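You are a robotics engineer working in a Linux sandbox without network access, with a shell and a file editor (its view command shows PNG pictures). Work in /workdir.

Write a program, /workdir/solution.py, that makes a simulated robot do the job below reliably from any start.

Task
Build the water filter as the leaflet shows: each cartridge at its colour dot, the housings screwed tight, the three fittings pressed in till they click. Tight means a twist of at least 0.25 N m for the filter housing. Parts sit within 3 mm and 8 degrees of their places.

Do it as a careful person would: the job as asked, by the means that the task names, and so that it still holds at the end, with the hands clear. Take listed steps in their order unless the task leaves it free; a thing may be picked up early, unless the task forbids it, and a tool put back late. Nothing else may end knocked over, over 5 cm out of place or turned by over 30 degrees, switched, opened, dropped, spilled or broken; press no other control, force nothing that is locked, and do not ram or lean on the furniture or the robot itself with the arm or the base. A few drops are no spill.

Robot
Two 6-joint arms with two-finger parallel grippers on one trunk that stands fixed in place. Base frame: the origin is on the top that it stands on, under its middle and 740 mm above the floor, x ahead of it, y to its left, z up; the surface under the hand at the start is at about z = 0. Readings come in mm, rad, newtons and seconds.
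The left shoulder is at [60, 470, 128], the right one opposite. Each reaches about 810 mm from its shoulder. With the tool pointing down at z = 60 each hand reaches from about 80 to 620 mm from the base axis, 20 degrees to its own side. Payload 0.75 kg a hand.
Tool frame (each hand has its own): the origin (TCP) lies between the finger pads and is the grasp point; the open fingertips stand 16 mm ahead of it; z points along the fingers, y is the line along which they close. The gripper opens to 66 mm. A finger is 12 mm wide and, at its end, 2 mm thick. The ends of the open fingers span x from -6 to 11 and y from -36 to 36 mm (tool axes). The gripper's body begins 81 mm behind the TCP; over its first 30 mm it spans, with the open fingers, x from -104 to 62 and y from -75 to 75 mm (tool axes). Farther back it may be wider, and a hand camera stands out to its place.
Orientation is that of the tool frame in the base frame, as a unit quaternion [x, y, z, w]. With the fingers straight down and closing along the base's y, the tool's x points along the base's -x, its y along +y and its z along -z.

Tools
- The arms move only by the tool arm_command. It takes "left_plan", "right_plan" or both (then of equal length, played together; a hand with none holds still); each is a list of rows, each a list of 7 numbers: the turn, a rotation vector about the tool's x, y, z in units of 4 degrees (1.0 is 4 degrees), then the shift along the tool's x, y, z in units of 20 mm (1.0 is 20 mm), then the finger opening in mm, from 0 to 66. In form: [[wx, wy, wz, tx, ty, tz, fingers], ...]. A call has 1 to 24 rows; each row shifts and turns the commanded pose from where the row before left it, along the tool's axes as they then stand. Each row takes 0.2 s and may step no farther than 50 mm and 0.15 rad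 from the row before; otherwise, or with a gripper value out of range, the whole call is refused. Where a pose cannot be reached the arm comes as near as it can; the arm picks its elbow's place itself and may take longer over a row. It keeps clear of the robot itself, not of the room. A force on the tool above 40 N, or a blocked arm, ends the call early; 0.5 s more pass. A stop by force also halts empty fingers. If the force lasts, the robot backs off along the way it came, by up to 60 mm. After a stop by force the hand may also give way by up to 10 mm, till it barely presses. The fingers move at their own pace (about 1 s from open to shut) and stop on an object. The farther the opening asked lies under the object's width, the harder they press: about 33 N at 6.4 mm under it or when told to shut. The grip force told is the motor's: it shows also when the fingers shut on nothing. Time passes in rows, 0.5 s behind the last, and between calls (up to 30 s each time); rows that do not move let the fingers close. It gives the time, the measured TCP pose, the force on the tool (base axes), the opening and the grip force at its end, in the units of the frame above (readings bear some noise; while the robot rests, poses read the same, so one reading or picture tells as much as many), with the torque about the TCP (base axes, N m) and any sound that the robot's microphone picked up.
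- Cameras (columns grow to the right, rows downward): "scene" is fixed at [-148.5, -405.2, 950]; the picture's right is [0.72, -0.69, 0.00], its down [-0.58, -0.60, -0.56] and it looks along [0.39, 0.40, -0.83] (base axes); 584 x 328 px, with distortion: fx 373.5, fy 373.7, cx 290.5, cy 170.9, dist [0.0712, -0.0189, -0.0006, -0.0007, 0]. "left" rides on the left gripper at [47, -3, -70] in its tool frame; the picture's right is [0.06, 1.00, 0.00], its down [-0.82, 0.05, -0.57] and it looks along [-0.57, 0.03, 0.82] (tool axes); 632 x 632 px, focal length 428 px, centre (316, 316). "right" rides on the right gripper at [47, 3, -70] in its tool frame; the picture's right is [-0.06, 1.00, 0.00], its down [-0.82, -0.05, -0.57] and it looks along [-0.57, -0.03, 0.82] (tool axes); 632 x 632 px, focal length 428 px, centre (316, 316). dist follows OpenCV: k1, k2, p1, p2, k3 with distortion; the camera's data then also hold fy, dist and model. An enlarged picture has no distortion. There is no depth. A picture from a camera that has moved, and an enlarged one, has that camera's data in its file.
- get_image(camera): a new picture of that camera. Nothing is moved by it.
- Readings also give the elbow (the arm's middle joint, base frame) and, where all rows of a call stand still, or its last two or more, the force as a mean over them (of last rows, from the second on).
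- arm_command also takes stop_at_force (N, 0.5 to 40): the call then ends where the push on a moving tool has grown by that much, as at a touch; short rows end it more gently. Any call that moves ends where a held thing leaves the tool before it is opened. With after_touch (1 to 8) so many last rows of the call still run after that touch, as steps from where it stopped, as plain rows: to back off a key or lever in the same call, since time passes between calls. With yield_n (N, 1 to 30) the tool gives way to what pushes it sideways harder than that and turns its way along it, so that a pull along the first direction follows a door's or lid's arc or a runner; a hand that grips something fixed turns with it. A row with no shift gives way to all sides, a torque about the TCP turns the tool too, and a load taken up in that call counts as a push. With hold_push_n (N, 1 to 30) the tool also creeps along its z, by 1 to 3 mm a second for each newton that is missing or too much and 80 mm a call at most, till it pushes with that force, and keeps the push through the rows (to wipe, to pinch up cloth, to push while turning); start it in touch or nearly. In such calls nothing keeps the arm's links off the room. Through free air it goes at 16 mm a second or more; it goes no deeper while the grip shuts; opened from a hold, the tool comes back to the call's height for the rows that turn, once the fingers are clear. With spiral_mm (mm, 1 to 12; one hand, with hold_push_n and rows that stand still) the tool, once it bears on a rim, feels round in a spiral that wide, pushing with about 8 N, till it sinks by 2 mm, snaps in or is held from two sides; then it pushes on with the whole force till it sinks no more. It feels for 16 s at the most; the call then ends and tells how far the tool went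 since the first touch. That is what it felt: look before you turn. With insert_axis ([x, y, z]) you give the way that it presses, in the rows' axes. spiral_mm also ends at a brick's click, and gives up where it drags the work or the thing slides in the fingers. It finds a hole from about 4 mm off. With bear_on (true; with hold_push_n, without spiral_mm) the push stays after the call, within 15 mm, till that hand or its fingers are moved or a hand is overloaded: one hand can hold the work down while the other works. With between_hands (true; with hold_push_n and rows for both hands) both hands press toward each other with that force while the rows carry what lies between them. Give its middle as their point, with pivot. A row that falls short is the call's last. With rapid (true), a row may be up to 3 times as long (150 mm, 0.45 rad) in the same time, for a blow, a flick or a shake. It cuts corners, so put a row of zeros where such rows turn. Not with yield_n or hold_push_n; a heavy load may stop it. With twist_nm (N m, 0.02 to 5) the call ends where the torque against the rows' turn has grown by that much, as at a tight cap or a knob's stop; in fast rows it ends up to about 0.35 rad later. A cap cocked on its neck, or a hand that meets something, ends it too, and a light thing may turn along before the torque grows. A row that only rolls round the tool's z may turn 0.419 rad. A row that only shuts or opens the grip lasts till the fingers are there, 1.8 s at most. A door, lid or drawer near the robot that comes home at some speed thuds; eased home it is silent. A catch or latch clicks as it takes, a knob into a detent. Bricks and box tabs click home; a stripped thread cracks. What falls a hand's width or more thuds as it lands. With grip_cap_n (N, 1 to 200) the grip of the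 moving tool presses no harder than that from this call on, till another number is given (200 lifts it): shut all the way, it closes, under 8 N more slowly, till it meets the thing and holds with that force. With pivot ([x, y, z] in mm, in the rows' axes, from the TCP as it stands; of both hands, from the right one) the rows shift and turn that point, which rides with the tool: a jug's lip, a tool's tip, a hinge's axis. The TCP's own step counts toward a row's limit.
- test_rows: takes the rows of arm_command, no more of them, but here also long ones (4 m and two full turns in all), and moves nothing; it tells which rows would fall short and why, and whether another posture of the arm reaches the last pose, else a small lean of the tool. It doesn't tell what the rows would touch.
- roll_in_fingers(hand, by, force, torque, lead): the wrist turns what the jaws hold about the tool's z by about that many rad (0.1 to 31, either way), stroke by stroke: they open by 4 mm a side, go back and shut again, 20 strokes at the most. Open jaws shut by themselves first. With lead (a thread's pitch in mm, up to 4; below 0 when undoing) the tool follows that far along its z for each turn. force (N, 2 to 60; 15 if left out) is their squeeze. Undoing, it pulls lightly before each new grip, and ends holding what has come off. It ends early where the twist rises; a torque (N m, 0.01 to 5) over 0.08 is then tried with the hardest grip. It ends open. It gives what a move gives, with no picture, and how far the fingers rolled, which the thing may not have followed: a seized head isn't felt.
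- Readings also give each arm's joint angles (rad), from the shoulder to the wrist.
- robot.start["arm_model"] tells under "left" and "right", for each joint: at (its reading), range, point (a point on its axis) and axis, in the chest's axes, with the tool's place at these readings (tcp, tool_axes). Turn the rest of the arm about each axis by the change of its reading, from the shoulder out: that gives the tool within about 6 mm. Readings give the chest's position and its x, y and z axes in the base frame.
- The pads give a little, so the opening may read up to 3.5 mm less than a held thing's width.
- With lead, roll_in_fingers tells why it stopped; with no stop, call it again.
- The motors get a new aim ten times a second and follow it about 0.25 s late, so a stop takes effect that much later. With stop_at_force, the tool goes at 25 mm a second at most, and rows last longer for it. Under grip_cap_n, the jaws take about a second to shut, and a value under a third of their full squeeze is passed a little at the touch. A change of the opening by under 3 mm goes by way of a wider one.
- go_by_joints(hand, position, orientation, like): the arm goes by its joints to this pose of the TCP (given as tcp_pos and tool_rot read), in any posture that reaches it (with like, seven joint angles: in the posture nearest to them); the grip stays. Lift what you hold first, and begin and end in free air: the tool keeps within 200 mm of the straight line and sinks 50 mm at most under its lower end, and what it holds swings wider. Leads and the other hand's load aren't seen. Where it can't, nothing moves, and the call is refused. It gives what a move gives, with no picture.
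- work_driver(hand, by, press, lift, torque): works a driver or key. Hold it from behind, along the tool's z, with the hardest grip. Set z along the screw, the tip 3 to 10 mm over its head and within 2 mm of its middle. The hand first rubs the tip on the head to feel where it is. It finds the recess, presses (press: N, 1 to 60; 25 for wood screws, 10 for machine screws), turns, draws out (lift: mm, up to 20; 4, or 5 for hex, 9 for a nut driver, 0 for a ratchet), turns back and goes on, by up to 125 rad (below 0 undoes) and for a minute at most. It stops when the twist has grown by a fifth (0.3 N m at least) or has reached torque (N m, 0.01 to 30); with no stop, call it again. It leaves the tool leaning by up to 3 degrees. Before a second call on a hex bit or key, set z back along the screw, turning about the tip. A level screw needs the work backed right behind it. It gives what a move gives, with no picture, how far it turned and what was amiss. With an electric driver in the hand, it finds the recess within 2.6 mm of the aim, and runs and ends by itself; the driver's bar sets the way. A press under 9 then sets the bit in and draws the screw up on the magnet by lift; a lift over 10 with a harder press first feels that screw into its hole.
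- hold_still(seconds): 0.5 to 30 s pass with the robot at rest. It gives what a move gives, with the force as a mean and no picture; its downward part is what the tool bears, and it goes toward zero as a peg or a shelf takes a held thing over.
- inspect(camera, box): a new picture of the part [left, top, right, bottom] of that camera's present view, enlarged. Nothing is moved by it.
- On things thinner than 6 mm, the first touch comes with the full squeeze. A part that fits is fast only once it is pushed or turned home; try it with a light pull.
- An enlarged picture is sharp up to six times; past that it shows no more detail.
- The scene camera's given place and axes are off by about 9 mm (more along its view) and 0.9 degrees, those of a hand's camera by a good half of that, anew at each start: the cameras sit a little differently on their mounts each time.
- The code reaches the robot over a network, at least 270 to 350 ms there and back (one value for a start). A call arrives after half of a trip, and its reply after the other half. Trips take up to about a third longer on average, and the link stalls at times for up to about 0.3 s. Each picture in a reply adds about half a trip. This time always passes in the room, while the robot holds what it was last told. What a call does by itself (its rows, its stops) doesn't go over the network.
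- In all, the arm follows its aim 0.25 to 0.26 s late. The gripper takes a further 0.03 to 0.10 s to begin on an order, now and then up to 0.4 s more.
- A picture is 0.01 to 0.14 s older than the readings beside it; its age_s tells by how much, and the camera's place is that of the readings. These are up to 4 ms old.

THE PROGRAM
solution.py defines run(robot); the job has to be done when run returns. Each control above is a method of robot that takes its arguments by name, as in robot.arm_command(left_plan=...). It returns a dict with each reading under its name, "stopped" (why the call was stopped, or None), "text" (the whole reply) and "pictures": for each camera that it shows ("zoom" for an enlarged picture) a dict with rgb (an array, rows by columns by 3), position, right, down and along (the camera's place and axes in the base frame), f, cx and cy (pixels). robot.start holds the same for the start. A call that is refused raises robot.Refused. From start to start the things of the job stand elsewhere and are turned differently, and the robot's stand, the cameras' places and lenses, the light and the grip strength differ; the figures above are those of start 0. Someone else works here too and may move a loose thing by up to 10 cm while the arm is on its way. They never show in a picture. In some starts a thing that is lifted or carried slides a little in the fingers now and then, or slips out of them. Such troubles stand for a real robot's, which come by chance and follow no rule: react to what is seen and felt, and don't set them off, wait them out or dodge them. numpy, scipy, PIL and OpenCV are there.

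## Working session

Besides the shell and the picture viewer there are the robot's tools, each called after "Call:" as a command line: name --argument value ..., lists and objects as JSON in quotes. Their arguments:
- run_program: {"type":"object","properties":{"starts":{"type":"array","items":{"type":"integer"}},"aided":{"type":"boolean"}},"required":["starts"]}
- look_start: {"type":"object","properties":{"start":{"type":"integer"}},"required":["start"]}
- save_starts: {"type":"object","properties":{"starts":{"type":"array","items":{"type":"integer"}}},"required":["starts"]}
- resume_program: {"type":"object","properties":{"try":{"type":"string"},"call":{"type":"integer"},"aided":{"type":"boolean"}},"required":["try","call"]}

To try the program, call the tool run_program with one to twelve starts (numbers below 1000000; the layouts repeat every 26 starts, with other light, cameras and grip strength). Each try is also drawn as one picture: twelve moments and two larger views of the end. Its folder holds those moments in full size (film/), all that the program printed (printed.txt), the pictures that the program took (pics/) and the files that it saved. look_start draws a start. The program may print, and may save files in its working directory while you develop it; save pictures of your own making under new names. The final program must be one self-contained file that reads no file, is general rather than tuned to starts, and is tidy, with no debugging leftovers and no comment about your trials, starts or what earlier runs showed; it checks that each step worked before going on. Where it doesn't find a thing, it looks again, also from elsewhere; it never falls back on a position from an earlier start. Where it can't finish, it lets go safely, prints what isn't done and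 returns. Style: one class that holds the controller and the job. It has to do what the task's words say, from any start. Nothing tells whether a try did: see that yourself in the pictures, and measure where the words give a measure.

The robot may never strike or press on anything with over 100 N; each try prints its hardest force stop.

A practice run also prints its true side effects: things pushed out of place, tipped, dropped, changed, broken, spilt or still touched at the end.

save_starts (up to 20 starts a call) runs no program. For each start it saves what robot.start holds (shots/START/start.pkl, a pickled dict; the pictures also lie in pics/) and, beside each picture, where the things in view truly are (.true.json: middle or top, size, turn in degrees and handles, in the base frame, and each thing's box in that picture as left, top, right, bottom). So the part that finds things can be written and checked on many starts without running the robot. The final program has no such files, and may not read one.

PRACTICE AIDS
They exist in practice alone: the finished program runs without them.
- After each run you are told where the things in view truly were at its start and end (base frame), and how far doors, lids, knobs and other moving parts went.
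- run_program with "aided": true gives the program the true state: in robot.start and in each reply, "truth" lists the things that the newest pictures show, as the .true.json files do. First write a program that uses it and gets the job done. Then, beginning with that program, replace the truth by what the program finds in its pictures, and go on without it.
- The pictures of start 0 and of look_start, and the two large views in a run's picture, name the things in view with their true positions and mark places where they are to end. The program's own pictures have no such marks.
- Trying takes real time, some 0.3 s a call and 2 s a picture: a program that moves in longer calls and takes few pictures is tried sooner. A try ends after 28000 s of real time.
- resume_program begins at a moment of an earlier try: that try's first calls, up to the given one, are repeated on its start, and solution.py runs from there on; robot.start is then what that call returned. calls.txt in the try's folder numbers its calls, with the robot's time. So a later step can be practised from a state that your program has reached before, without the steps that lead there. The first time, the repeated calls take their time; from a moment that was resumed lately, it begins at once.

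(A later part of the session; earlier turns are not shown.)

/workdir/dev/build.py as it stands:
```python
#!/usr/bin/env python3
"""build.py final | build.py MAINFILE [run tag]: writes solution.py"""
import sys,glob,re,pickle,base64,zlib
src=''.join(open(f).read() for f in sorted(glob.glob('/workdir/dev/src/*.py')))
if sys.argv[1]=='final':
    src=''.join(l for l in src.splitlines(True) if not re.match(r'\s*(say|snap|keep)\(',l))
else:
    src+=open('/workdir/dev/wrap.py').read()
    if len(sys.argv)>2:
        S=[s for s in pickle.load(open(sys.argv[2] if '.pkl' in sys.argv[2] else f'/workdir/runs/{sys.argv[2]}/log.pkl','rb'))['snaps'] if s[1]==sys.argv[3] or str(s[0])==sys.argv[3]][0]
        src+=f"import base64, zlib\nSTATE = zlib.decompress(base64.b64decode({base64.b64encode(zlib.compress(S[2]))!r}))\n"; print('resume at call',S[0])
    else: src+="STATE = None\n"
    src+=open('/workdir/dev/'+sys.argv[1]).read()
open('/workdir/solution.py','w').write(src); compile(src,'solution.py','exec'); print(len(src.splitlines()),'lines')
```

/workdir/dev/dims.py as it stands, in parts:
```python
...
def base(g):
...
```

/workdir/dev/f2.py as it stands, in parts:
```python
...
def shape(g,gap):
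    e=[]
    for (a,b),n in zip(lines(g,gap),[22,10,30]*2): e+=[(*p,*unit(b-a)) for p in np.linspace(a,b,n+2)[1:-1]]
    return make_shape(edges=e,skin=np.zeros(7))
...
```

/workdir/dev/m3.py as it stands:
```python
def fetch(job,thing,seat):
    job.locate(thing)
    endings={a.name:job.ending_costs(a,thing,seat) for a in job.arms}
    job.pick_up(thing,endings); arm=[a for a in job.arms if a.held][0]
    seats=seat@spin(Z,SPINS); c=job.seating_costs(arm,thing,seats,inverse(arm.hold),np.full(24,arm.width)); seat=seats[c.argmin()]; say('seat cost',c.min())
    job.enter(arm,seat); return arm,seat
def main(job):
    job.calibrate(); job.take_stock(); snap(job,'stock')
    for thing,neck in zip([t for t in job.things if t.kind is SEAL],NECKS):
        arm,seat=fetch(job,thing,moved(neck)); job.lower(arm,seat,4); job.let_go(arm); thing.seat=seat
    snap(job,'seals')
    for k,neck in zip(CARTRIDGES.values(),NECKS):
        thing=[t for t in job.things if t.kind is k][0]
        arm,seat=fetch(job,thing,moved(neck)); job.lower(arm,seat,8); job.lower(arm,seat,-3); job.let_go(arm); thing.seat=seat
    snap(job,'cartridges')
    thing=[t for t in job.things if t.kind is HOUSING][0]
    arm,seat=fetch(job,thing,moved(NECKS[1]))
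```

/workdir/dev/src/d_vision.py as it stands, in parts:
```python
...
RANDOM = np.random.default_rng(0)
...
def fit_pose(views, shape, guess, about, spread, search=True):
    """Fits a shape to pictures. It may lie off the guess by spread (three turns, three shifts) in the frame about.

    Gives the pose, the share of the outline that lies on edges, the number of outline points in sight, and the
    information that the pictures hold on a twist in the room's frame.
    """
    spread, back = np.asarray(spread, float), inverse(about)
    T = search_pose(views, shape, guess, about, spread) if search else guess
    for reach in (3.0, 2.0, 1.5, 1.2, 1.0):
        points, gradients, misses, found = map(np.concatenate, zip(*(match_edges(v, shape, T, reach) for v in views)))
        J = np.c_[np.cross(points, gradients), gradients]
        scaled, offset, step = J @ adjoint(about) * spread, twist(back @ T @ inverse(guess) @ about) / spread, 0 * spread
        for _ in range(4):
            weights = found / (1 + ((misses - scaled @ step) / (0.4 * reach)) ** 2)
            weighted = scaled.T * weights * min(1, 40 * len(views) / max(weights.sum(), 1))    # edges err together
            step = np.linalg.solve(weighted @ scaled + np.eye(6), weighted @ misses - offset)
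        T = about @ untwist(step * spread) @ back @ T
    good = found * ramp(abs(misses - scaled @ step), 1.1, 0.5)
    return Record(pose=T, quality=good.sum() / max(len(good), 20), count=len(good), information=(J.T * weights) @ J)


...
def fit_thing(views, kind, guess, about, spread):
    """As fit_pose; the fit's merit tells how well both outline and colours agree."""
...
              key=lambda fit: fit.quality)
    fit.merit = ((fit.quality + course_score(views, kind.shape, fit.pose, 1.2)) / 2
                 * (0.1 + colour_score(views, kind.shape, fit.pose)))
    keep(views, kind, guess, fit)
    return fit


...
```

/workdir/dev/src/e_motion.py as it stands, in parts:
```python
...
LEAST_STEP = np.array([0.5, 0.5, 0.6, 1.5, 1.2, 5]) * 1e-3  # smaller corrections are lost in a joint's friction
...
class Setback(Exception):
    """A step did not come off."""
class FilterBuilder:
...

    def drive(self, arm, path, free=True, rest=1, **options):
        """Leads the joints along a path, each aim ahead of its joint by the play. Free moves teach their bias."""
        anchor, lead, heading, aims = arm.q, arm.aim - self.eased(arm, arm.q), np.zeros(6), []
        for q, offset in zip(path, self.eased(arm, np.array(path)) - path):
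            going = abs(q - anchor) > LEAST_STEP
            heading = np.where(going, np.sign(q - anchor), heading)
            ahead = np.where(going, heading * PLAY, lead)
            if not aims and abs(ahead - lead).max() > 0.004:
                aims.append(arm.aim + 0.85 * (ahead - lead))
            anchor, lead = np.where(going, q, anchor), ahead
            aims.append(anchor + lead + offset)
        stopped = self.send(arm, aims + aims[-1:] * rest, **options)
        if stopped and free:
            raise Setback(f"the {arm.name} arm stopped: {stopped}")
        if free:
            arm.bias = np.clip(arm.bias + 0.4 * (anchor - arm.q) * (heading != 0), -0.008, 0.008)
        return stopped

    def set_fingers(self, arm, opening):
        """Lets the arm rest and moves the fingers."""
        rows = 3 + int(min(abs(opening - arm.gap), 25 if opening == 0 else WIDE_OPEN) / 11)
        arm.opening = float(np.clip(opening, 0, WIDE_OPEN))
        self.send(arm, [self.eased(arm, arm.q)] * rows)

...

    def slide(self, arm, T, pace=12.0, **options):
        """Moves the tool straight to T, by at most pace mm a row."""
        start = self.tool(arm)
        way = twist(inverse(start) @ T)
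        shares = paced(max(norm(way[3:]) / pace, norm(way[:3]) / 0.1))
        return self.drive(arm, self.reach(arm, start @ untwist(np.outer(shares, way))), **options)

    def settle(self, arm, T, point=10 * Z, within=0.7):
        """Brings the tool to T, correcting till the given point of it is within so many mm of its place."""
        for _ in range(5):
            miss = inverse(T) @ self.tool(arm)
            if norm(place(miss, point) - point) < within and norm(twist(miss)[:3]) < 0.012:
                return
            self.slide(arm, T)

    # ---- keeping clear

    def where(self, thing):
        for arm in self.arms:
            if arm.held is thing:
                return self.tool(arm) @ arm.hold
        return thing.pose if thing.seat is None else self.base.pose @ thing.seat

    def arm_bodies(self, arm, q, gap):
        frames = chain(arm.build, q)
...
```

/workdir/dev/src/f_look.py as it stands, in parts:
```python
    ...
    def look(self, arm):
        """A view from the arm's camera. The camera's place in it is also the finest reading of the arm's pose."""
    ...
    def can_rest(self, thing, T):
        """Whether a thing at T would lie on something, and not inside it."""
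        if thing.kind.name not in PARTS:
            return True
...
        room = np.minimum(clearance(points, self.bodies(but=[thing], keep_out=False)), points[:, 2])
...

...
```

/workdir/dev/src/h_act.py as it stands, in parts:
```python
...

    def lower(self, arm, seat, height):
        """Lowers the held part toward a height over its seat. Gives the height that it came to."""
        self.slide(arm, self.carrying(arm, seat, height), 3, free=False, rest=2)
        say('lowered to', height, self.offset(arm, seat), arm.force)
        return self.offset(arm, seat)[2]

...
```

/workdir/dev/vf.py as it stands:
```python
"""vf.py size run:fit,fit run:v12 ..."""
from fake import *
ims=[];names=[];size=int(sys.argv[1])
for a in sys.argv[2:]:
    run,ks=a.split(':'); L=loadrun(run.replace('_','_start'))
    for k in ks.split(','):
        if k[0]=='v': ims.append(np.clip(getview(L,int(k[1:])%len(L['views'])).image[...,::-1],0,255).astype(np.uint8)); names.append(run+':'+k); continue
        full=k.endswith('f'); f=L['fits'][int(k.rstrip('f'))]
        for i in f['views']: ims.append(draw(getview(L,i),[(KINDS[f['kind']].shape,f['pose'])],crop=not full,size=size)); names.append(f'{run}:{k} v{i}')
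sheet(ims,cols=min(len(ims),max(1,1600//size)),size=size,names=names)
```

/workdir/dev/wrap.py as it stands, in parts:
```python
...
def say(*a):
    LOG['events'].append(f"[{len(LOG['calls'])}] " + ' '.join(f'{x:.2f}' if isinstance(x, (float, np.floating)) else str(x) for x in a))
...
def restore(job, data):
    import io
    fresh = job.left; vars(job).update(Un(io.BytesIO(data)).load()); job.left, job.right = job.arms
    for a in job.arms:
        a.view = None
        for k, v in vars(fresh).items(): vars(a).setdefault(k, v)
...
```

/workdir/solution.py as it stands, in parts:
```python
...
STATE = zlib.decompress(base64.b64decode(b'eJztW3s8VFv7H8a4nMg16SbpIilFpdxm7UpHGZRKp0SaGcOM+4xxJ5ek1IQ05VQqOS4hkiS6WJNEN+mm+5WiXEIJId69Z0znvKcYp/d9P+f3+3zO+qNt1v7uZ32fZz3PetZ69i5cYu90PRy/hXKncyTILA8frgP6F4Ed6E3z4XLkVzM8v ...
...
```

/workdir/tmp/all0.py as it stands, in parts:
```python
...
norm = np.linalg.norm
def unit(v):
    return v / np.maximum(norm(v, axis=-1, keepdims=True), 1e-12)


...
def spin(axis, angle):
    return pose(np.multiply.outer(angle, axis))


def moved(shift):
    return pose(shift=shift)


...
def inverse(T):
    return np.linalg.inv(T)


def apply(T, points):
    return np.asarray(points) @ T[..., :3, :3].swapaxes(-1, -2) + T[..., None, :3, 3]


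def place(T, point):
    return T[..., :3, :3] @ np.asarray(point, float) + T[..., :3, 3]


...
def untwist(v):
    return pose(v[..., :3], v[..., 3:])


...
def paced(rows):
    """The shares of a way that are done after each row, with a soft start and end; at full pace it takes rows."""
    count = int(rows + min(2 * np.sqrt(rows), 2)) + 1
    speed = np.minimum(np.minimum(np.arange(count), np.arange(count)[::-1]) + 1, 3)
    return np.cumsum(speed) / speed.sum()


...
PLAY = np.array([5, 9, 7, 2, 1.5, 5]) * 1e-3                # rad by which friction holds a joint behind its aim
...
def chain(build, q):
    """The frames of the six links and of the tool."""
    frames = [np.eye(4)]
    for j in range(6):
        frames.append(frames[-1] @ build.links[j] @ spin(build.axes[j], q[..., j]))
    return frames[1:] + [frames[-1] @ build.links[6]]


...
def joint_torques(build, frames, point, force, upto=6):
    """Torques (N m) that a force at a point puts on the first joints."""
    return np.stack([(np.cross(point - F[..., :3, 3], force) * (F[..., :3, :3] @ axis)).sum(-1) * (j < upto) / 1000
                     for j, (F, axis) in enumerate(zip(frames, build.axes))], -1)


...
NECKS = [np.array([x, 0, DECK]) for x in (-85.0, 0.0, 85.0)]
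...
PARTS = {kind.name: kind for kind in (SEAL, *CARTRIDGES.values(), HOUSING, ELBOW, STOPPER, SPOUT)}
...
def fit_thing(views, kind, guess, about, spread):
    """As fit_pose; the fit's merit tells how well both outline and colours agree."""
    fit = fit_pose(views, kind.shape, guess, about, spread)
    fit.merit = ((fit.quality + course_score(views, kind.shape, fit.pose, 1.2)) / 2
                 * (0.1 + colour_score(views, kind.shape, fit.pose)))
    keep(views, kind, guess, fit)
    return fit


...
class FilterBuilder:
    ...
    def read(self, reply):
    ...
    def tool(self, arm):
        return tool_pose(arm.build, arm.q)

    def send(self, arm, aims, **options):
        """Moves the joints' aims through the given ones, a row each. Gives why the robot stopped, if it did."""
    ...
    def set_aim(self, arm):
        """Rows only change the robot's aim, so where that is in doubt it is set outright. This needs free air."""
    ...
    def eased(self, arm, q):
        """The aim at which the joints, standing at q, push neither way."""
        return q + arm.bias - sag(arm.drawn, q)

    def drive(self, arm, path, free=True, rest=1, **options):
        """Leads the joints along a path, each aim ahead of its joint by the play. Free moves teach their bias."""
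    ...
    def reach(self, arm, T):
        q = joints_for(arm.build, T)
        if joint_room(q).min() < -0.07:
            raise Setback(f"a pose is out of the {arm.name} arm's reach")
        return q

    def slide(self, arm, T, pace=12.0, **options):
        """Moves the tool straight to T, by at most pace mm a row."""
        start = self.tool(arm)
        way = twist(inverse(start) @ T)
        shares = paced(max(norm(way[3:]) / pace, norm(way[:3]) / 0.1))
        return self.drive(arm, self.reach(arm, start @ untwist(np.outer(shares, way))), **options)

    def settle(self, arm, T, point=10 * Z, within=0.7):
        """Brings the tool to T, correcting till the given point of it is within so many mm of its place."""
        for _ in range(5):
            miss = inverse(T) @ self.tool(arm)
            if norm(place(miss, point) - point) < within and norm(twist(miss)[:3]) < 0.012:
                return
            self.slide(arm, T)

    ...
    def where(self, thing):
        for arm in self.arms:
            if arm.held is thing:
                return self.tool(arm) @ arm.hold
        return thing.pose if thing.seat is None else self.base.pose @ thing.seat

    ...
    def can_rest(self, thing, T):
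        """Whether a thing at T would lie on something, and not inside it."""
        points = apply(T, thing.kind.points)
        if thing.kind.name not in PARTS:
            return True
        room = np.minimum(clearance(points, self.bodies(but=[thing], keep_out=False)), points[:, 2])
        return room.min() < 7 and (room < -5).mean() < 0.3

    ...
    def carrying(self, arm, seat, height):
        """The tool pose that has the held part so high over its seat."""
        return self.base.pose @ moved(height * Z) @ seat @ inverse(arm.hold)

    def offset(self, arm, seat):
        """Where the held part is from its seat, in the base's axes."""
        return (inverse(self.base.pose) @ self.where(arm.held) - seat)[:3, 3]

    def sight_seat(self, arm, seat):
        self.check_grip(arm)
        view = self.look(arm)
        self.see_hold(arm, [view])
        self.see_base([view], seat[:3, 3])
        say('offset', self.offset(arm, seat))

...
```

```bash
cd /workdir/dev; python - <<'E'
p='src/d_vision.py'; s=open(p).read()
s=s.replace('''    fit = fit_pose(views, kind.shape, guess, about, spread)
    fit.merit''','''    fit = max((fit_pose(views, kind.shape, guess, about, spread, search) for search in (False, True)),
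              key=lambda fit: fit.quality)
    fit.merit''')
open(p,'w').write(s)
p='src/f_look.py'; s=open(p).read()
s=s.replace('''        points = apply(T, thing.kind.points)
        if thing.kind.name not in PARTS:
            return True
''','''        if thing.kind.name not in PARTS:
            return True
        points = apply(T, [thing.kind.shape.middle * Z, *thing.kind.points])
''').replace("return room.min() < 7 and (room < -5).mean() < 0.3","return room[0] > -3 and room.min() < 7 and (room < -5).mean() < 0.3")
open(p,'w').write(s)
E
cat > m4.py <<'E'
def main(job):
    restore(job,STATE); job.read(job.robot.start); arm=job.left
    T=inverse(job.base.pose)@job.where(arm.held); seat=moved(min(NECKS,key=lambda n:norm(n-T[:3,3])))@spin(Z,np.arctan2(T[1,0],T[0,0]))
    job.sight_seat(arm,seat)
    for mode in ('tilt','spiral'):
        for off in ((0,0,0),(1.5,0,0),(0,1.5,0),(-1.5,0,0),(0,-1.5,0)):
            say('=====',mode,off); s=moved(off)@seat
            job.slide(arm,moved((26-job.offset(arm,seat)[2])*Z)@job.tool(arm),free=False)
            if not arm.aim_known: job.set_aim(arm)
            job.settle(arm,job.carrying(arm,s,24),arm.hold[:3,3],1.0); job.sight_seat(arm,seat)
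            if mode=='tilt':
                y=unit(arm.hold[1,:3]*(1,1,0)); x=np.cross(y,Z)
                way=[(24,.25,3),(20,.25,3),(17,.25,3),(15,.25,2.5),(14,.25,1.5),(14,.22,.5),(13.5,.18,-.5),(13,.12,-1.5),(12,.06,-1.5),(11,0,-1),(9,0,0),(7,0,0)]
                job.drive(arm,[job.reach(arm,job.carrying(arm,s@pose(t*y,d*x),h)) for h,t,d in np.repeat(way,2,0)],free=False,rest=2)
            else:
                job.settle(arm,job.carrying(arm,s,18),arm.hold[:3,3],1.0)
                job.send(arm,[arm.aim]*5,hold_push_n=4,spiral_mm=4,insert_axis=(-arm.reading[2,:3]).tolist()); arm.aim,arm.aim_known=job.eased(arm,arm.q),False
            say('RESULT',job.offset(arm,seat),arm.force)
E
python build.py m4.py 014_start8 hover
```

```text
resume at call 92
1548 lines
```

Call:
resume_program --try "014_start8" --call 92 --aided true

```text
start 8: the program ran to its end; ended at 500 s after 100 calls; force stops 0; side effects: filter seal2 is still touched; picture: runs/017_start8/film.png
truly, at the start (base frame, mm): water filter base middle [270.0, 27.0, 26.0], turned -166.0 degrees; housing seal middle [283.0, 277.0, 31.0], turned -90.0 degrees; orange filter cartridge middle [384.0, 510.0, 50.0], turned -77.0 degrees; housing seal middle [368.0, 277.0, 31.0], turned -90.0 degrees; black filter cartridge middle [553.0, 421.0, 50.0], turned 97.0 degrees; housing seal middle [453.0, 277.0, 31.0], turned -90.0 degrees; green filter cartridge middle [189.0, 367.0, 50.0], turned -113.0 degrees; filter housing middle [283.0, -250.0, 80.0], turned -90.0 degrees; filter housing middle [393.0, -246.0, 80.0], turned -96.0 degrees; filter housing middle [468.0, -294.0, 80.0], turned -104.0 degrees; inlet elbow middle [105.0, -222.0, 8.0], turned 54.0 degrees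; filter spout middle [489.0, -47.0, 13.0], turned -170.0 degrees; drain stopper middle [513.0, -49.0, 9.0], turned 101.0 degrees; cartridge board middle [368.0, 330.0, 14.0], turned -90.0 degrees; water filter leaflet middle [623.0, 26.0, 133.0], turned -88.0 degrees; housing board middle [368.0, -310.0, 10.0], turned -90.0 degrees
truly, at the end (base frame, mm): water filter base middle [269.0, 36.0, 26.0], turned -163.0 degrees; housing seal middle [283.0, 277.0, 31.0], turned -90.0 degrees; orange filter cartridge middle [384.0, 510.0, 50.0], turned -77.0 degrees; housing seal middle [368.0, 277.0, 31.0], turned -90.0 degrees; black filter cartridge middle [553.0, 421.0, 50.0], turned 97.0 degrees; housing seal middle [354.0, 66.0, 42.0], turned 107.0 degrees; green filter cartridge middle [189.0, 367.0, 50.0], turned -113.0 degrees; filter housing middle [283.0, -250.0, 80.0], turned -90.0 degrees; filter housing middle [393.0, -246.0, 80.0], turned -96.0 degrees; filter housing middle [468.0, -294.0, 80.0], turned -104.0 degrees; inlet elbow middle [105.0, -222.0, 8.0], turned 54.0 degrees; filter spout middle [489.0, -47.0, 13.0], turned -170.0 degrees; cartridge board middle [368.0, 330.0, 14.0], turned -90.0 degrees; water filter leaflet middle [623.0, 26.0, 133.0], turned -88.0 degrees; housing board middle [368.0, -310.0, 10.0], turned -90.0 degrees
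calls 100 pics 11 real 182 cpu 4
```

```bash
cd /workdir; ls -d runs/017*; grep -E '===|RESULT|hold|base \[|robot|Error|Setback' runs/017*/events.txt | sed -E 's/^\[[0-9]+\] //; s/ +/ /g' | cut -c1-260
```

```text
runs/017_start8
hold [ 1.61 -2.03 0.12 -0.11 0.33 0.79]
base [-0.1 -0.14 -0.27]
===== tilt (0, 0, 0)
hold [ 0.02 -0.16 0.02 0.04 0.02 0.03]
base [ 0.03 0.13 -0.07]
RESULT [ 0.49 1.65 12.16] [0.1 1.5 3.8]
===== tilt (1.5, 0, 0)
hold [ 0.25 7.73 -0. -1.53 0.03 0.33]
base [ 0.23 -0.44 0.03]
RESULT [1.3 0.08 6.08] [1.3 0. 0.6]
===== tilt (0, 1.5, 0)
hold [ 0.06 -0.01 -0.01 0.01 0.01 -0.03]
base [-0. -0.32 -0.26]
RESULT [ 1.82 2.25 10.38] [-0.5 1.2 5.8]
===== tilt (-1.5, 0, 0)
hold [ 0.97 22.06 -0.25 -4.11 0.23 1.75]
base [0.02 2.15 0.25]
RESULT [-0.84 -0.15 9.03] [ 0.1 -0.3 1.2]
===== tilt (0, -1.5, 0)
hold [ 0.02 -0.26 -0.03 0.04 -0.01 0.03]
base [ 0.18 -0.24 0.05]
RESULT [-0.7 -0.54 9.78] [-0.1 -0.2 0.2]
===== spiral (0, 0, 0)
hold [ 0.03 0.01 -0.01 0.03 0.01 -0.01]
base [ 0.04 -0. 0.02]
 robot: the left tool went since the first touch: [-1.7, 6.0, 0.1]
RESULT [-0.18 -4.87 6.05] [ 5.3 -5.2 6.3]
===== spiral (1.5, 0, 0)
hold [-0.05 -0.31 0.01 0.07 -0.02 -0.02]
base [-2.84 9.65 -0.12]
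 robot: the left tool went since the first touch: [-2.1, 2.7, -10.7] | stopped in row 5 (left hand): it sank and bears again, or is held from two sides; the commanded pose is now the measured one
RESULT [0.23 2.07 6.51] [1.6 0.5 5.3]
===== spiral (0, 1.5, 0)
hold [ 0.26 0.47 -0.11 -0.14 0.07 -0.07]
base [ 0.51 -0.62 0.12]
 robot: the left tool went since the first touch: [-1.3, 5.9, -9.4] | stopped in row 5 (left hand): it sank and bears again, or is held from two sides; the commanded pose is now the measured one
RESULT [0.24 1.57 7.88] [-0.2 2.2 1.1]
===== spiral (-1.5, 0, 0)
hold [ 0.53 18.98 -0.56 -2.46 -0. -1.14]
base [ 0.49 -0.22 0.14]
 robot: the left tool went since the first touch: [0.5, 1.6, -6.7] | stopped in row 5 (left hand): it sank and bears again, or is held from two sides; the commanded pose is now the measured one
RESULT [-1.82 -1.46 7.76] [-0.1 1.3 3.2]
===== spiral (0, -1.5, 0)
hold [ -0.64 7.74 0.89 -10.68 -0.13 3.37]
base [ 0.18 -0.06 0.08]
 robot: the left tool went since the first touch: [1.3, 5.2, -2.8]
RESULT [-1.23 -4.39 16.93] [-0.4 1.3 4.9]
```

```bash
cd /workdir/dev; python - <<'E'
p='src/e_motion.py'; s=open(p).read()
a=s.index("    def drive("); b=s.index("    def set_fingers(")
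s=s[:a]+'''    def drive(self, arm, path, free=True):
        """Leads the joints along a path, each aim ahead of its joint by the play. Free moves teach their bias."""
        anchor, heading, aims = arm.q, np.zeros(6), []
        for q, offset in zip(path, self.eased(arm, np.array(path)) - path):
            going = abs(q - anchor) > LEAST_STEP
            anchor, heading = np.where(going, q, anchor), np.where(going, np.sign(q - anchor), heading)
            aims.append(anchor + heading * PLAY + offset)
        stopped = self.send(arm, [*aims, aims[-1], self.eased(arm, anchor)])
        if stopped:
            raise Setback(f"the {arm.name} arm stopped: {stopped}")
        if free:
            arm.bias = np.clip(arm.bias + 0.35 * (anchor - arm.q) * (heading != 0), -0.012, 0.012)

'''+s[b:]
s=s.replace('''    def slide(self, arm, T, pace=12.0, **options):''','''    def slide(self, arm, T, pace=12.0, free=True):''').replace("        return self.drive(arm, self.reach(arm, start @ untwist(np.outer(shares, way))), **options)","        self.drive(arm, self.reach(arm, start @ untwist(np.outer(shares, way))), free)")
s=s.replace('''point=10 * Z, within=0.7):''','''point=10 * Z, within=2.0):''').replace('''        for _ in range(5):
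            miss = inverse(T)''','''        for _ in range(4):
            miss = inverse(T)''')
s=s.replace('''    # ---- keeping clear
''','''    def nudge(self, arm, point, shift):
        """Shifts a point of the tool a little, by the wrist, which has the least play, and the shoulder's lift."""
        frames = chain(arm.build, arm.q)
        J = 1000 * joint_torques(arm.build, frames, place(frames[-1], point), np.eye(3))
        for joints in ([3, 4], [1, 3, 4], [1, 2, 3, 4], [0, 1, 2, 3, 4]):
            step = np.zeros(6)
            step[joints] = np.linalg.solve(J[:, joints].T @ J[:, joints] + 300 * np.eye(len(joints)), J[:, joints].T @ shift)
            if norm((J @ step - shift) * (1, 1, 0.3)) < 0.15 + 0.03 * norm(shift):
                break
        self.drive(arm, arm.q + np.outer(paced(norm(shift) / 3), step), norm(shift) < 3)

    # ---- keeping clear
''')
open(p,'w').write(s)
p='src/h_act.py'; s=open(p).read()
s=s.replace("3, free=False, rest=2)","3, free=False)")
s=s.replace('''    def lower(self''','''    def align(self, arm, seat, height):
        """Brings the held part's end right over its seat."""
        for _ in range(6):
            miss = self.offset(arm, seat) - height * Z
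            say('miss', miss)
            if norm(miss[:2]) < 0.4 and abs(miss[2]) < 1:
                return
            self.nudge(arm, arm.hold[:3, 3], -self.base.pose[:3, :3] @ miss)
            self.look(arm)

    def lower(self''')
open(p,'w').write(s)
E
cat > m4.py <<'E'
def main(job):
    restore(job,STATE); job.read(job.robot.start); arm=job.left
    T=inverse(job.base.pose)@job.where(arm.held); seat=moved(min(NECKS,key=lambda n:norm(n-T[:3,3])))@spin(Z,np.arctan2(T[1,0],T[0,0]))
    job.sight_seat(arm,seat)
    for k in range(8):
        say('=====')
        job.slide(arm,moved((26-job.offset(arm,seat)[2])*Z)@job.tool(arm),free=False)
        job.slide(arm,job.carrying(arm,moved(RANDOM.normal(0,3,3))@seat,36))
        job.settle(arm,job.carrying(arm,seat,20),arm.hold[:3,3]); job.sight_seat(arm,seat)
        job.align(arm,seat,18)
        job.nudge(arm,arm.hold[:3,3],-8*Z); job.look(arm)
        say('RESULT',job.offset(arm,seat),arm.force)
E
python build.py m4.py 014_start8 hover
```

```text
resume at call 92
1558 lines
```

Call:
resume_program --try "014_start8" --call 92 --aided true

```text
start 8: the program ran to its end; ended at 464 s after 141 calls; force stops 0; side effects: filter seal2 is still touched; picture: runs/018_start8/film.png
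truly, at the start (base frame, mm): water filter base middle [270.0, 27.0, 26.0], turned -166.0 degrees; housing seal middle [283.0, 277.0, 31.0], turned -90.0 degrees; orange filter cartridge middle [384.0, 510.0, 50.0], turned -77.0 degrees; housing seal middle [368.0, 277.0, 31.0], turned -90.0 degrees; black filter cartridge middle [553.0, 421.0, 50.0], turned 97.0 degrees; housing seal middle [453.0, 277.0, 31.0], turned -90.0 degrees; green filter cartridge middle [189.0, 367.0, 50.0], turned -113.0 degrees; filter housing middle [283.0, -250.0, 80.0], turned -90.0 degrees; filter housing middle [393.0, -246.0, 80.0], turned -96.0 degrees; filter housing middle [468.0, -294.0, 80.0], turned -104.0 degrees; inlet elbow middle [105.0, -222.0, 8.0], turned 54.0 degrees; filter spout middle [489.0, -47.0, 13.0], turned -170.0 degrees; drain stopper middle [513.0, -49.0, 9.0], turned 101.0 degrees; cartridge board middle [368.0, 330.0, 14.0], turned -90.0 degrees; water filter leaflet middle [623.0, 26.0, 133.0], turned -88.0 degrees; housing board middle [368.0, -310.0, 10.0], turned -90.0 degrees
truly, at the end (base frame, mm): water filter base middle [270.0, 27.0, 26.0], turned -166.0 degrees; housing seal middle [283.0, 277.0, 31.0], turned -90.0 degrees; orange filter cartridge middle [384.0, 510.0, 50.0], turned -77.0 degrees; housing seal middle [368.0, 277.0, 31.0], turned -90.0 degrees; black filter cartridge middle [553.0, 421.0, 50.0], turned 97.0 degrees; housing seal middle [354.0, 45.0, 47.0], turned 105.0 degrees; green filter cartridge middle [189.0, 367.0, 50.0], turned -113.0 degrees; filter housing middle [283.0, -250.0, 80.0], turned -90.0 degrees; filter housing middle [393.0, -246.0, 80.0], turned -96.0 degrees; filter housing middle [468.0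, -294.0, 80.0], turned -104.0 degrees; inlet elbow middle [105.0, -222.0, 8.0], turned 54.0 degrees; filter spout middle [489.0, -47.0, 13.0], turned -170.0 degrees; water filter leaflet middle [623.0, 26.0, 133.0], turned -88.0 degrees; cartridge board middle [368.0, 330.0, 14.0], turned -90.0 degrees; housing board middle [368.0, -310.0, 10.0], turned -90.0 degrees
calls 141 pics 57 real 166 cpu 4
```

```bash
cd /workdir; grep -E '===|RESULT|hold|miss|robot|Error|Setback' runs/018*/events.txt | sed -E 's/^\[[0-9]+\] //; s/ +/ /g; s/([0-9]\.[0-9])[0-9]/\1/g' | tr '\n' ' ' | sed 's/=====/\n/g'
```

```text
hold [ 1.6 -2.0 0.1 -0.1 0.3 0.8 ] 
 hold [ 0.0 -0.0 0.0 0.0 0.0 0.0] miss [-0.5 -0.0 3.3] miss [-0.3 0.5 1.3] miss [-0.4 0.9 1.4] miss [0.3 0.5 1.6] miss [-0.6 0.2 1.5 ] miss [-0.5 0.9 0.4] RESULT [-1.5 3.8 17. ] [0.2 0.6 2.1] 
 hold [-0. -0.0 0. 0.0 0. -0. ] miss [0.4 0.3 3.4] miss [-0.5 0.2 1.5] miss [-0.2 0.1 1.1] miss [-0.4 0.4 1.5] miss [-0.2 0.7 2.0] miss [-0.5 2.0 1.0] RESULT [ 0.0 2.4 15.8] [-1.9 2.3 -0.5] 
 hold [ 0.0 0.0 0.0 0.0 0.0 -0.0] miss [-1.1 0.7 2.0] miss [-1.4 1.6 3.6] miss [-0.5 1.1 3.9] miss [-0.1 0.8 3.9] miss [0.2 0.9 4.1] miss [0.6 1.3 3.7] RESULT [-0.2 2.5 18.0] [-0.6 0.4 0.8] 
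 hold [-0.0 0.0 -0.0 -0.0 -0.0 0.0] miss [-0.0 -0.1 3.2] miss [-0.3 1.3 2.0] miss [0.1 0.7 3.0] miss [0.4 1.0 1.1] miss [-0.2 0.2 -0.0] RESULT [-0.4 1.6 15.8] [-2.4 3.3 0.6] 
 hold [ 0.0 -0.1 0.0 0.0 0.0 0.0] miss [-0. 0.5 2.9] miss [-0.2 1.3 2.9] miss [-0.1 2. 2.6 ] miss [-0.1 0.5 1.7] miss [-0.5 1.1 1.9] miss [-0.1 0.7 1.9] RESULT [-0.3 3.1 16.5] [-1.6 1.7 -0.4] 
 hold [-0. 0.0 -0.0 -0.0 -0.0 -0.0] miss [ 0.1 -0.1 0.5] RESULT [-0.2 1.3 14.1] [-0.4 0.5 2. ] 
 hold [ 0.0 -0.0 0.0 0.0 0.0 -0.0] miss [-0.8 -0.2 2.6] miss [-0.5 0.4 2.7 ] miss [-0.9 1.8 1.8] miss [-0.5 -0.4 -0.7 ] miss [-0.3 2.2 0.4] miss [-0.2 1.8 0.4] RESULT [-0.1 1.6 14.9 ] [-2.5 3.2 1.8] 
 hold [-0.1 0.0 -0.0 -0. -0.0 0.0] miss [-1.1 -0.2 0.6] miss [-0.5 1.0 0.7] miss [-0.2 1.0 0.6] miss [0.0 1.0 0.6] miss [0.1 0.5 0.7] miss [-0.3 -0.7 1.0] RESULT [-0.2 2.6 16.5] [0.1 0.3 3.5] 
```

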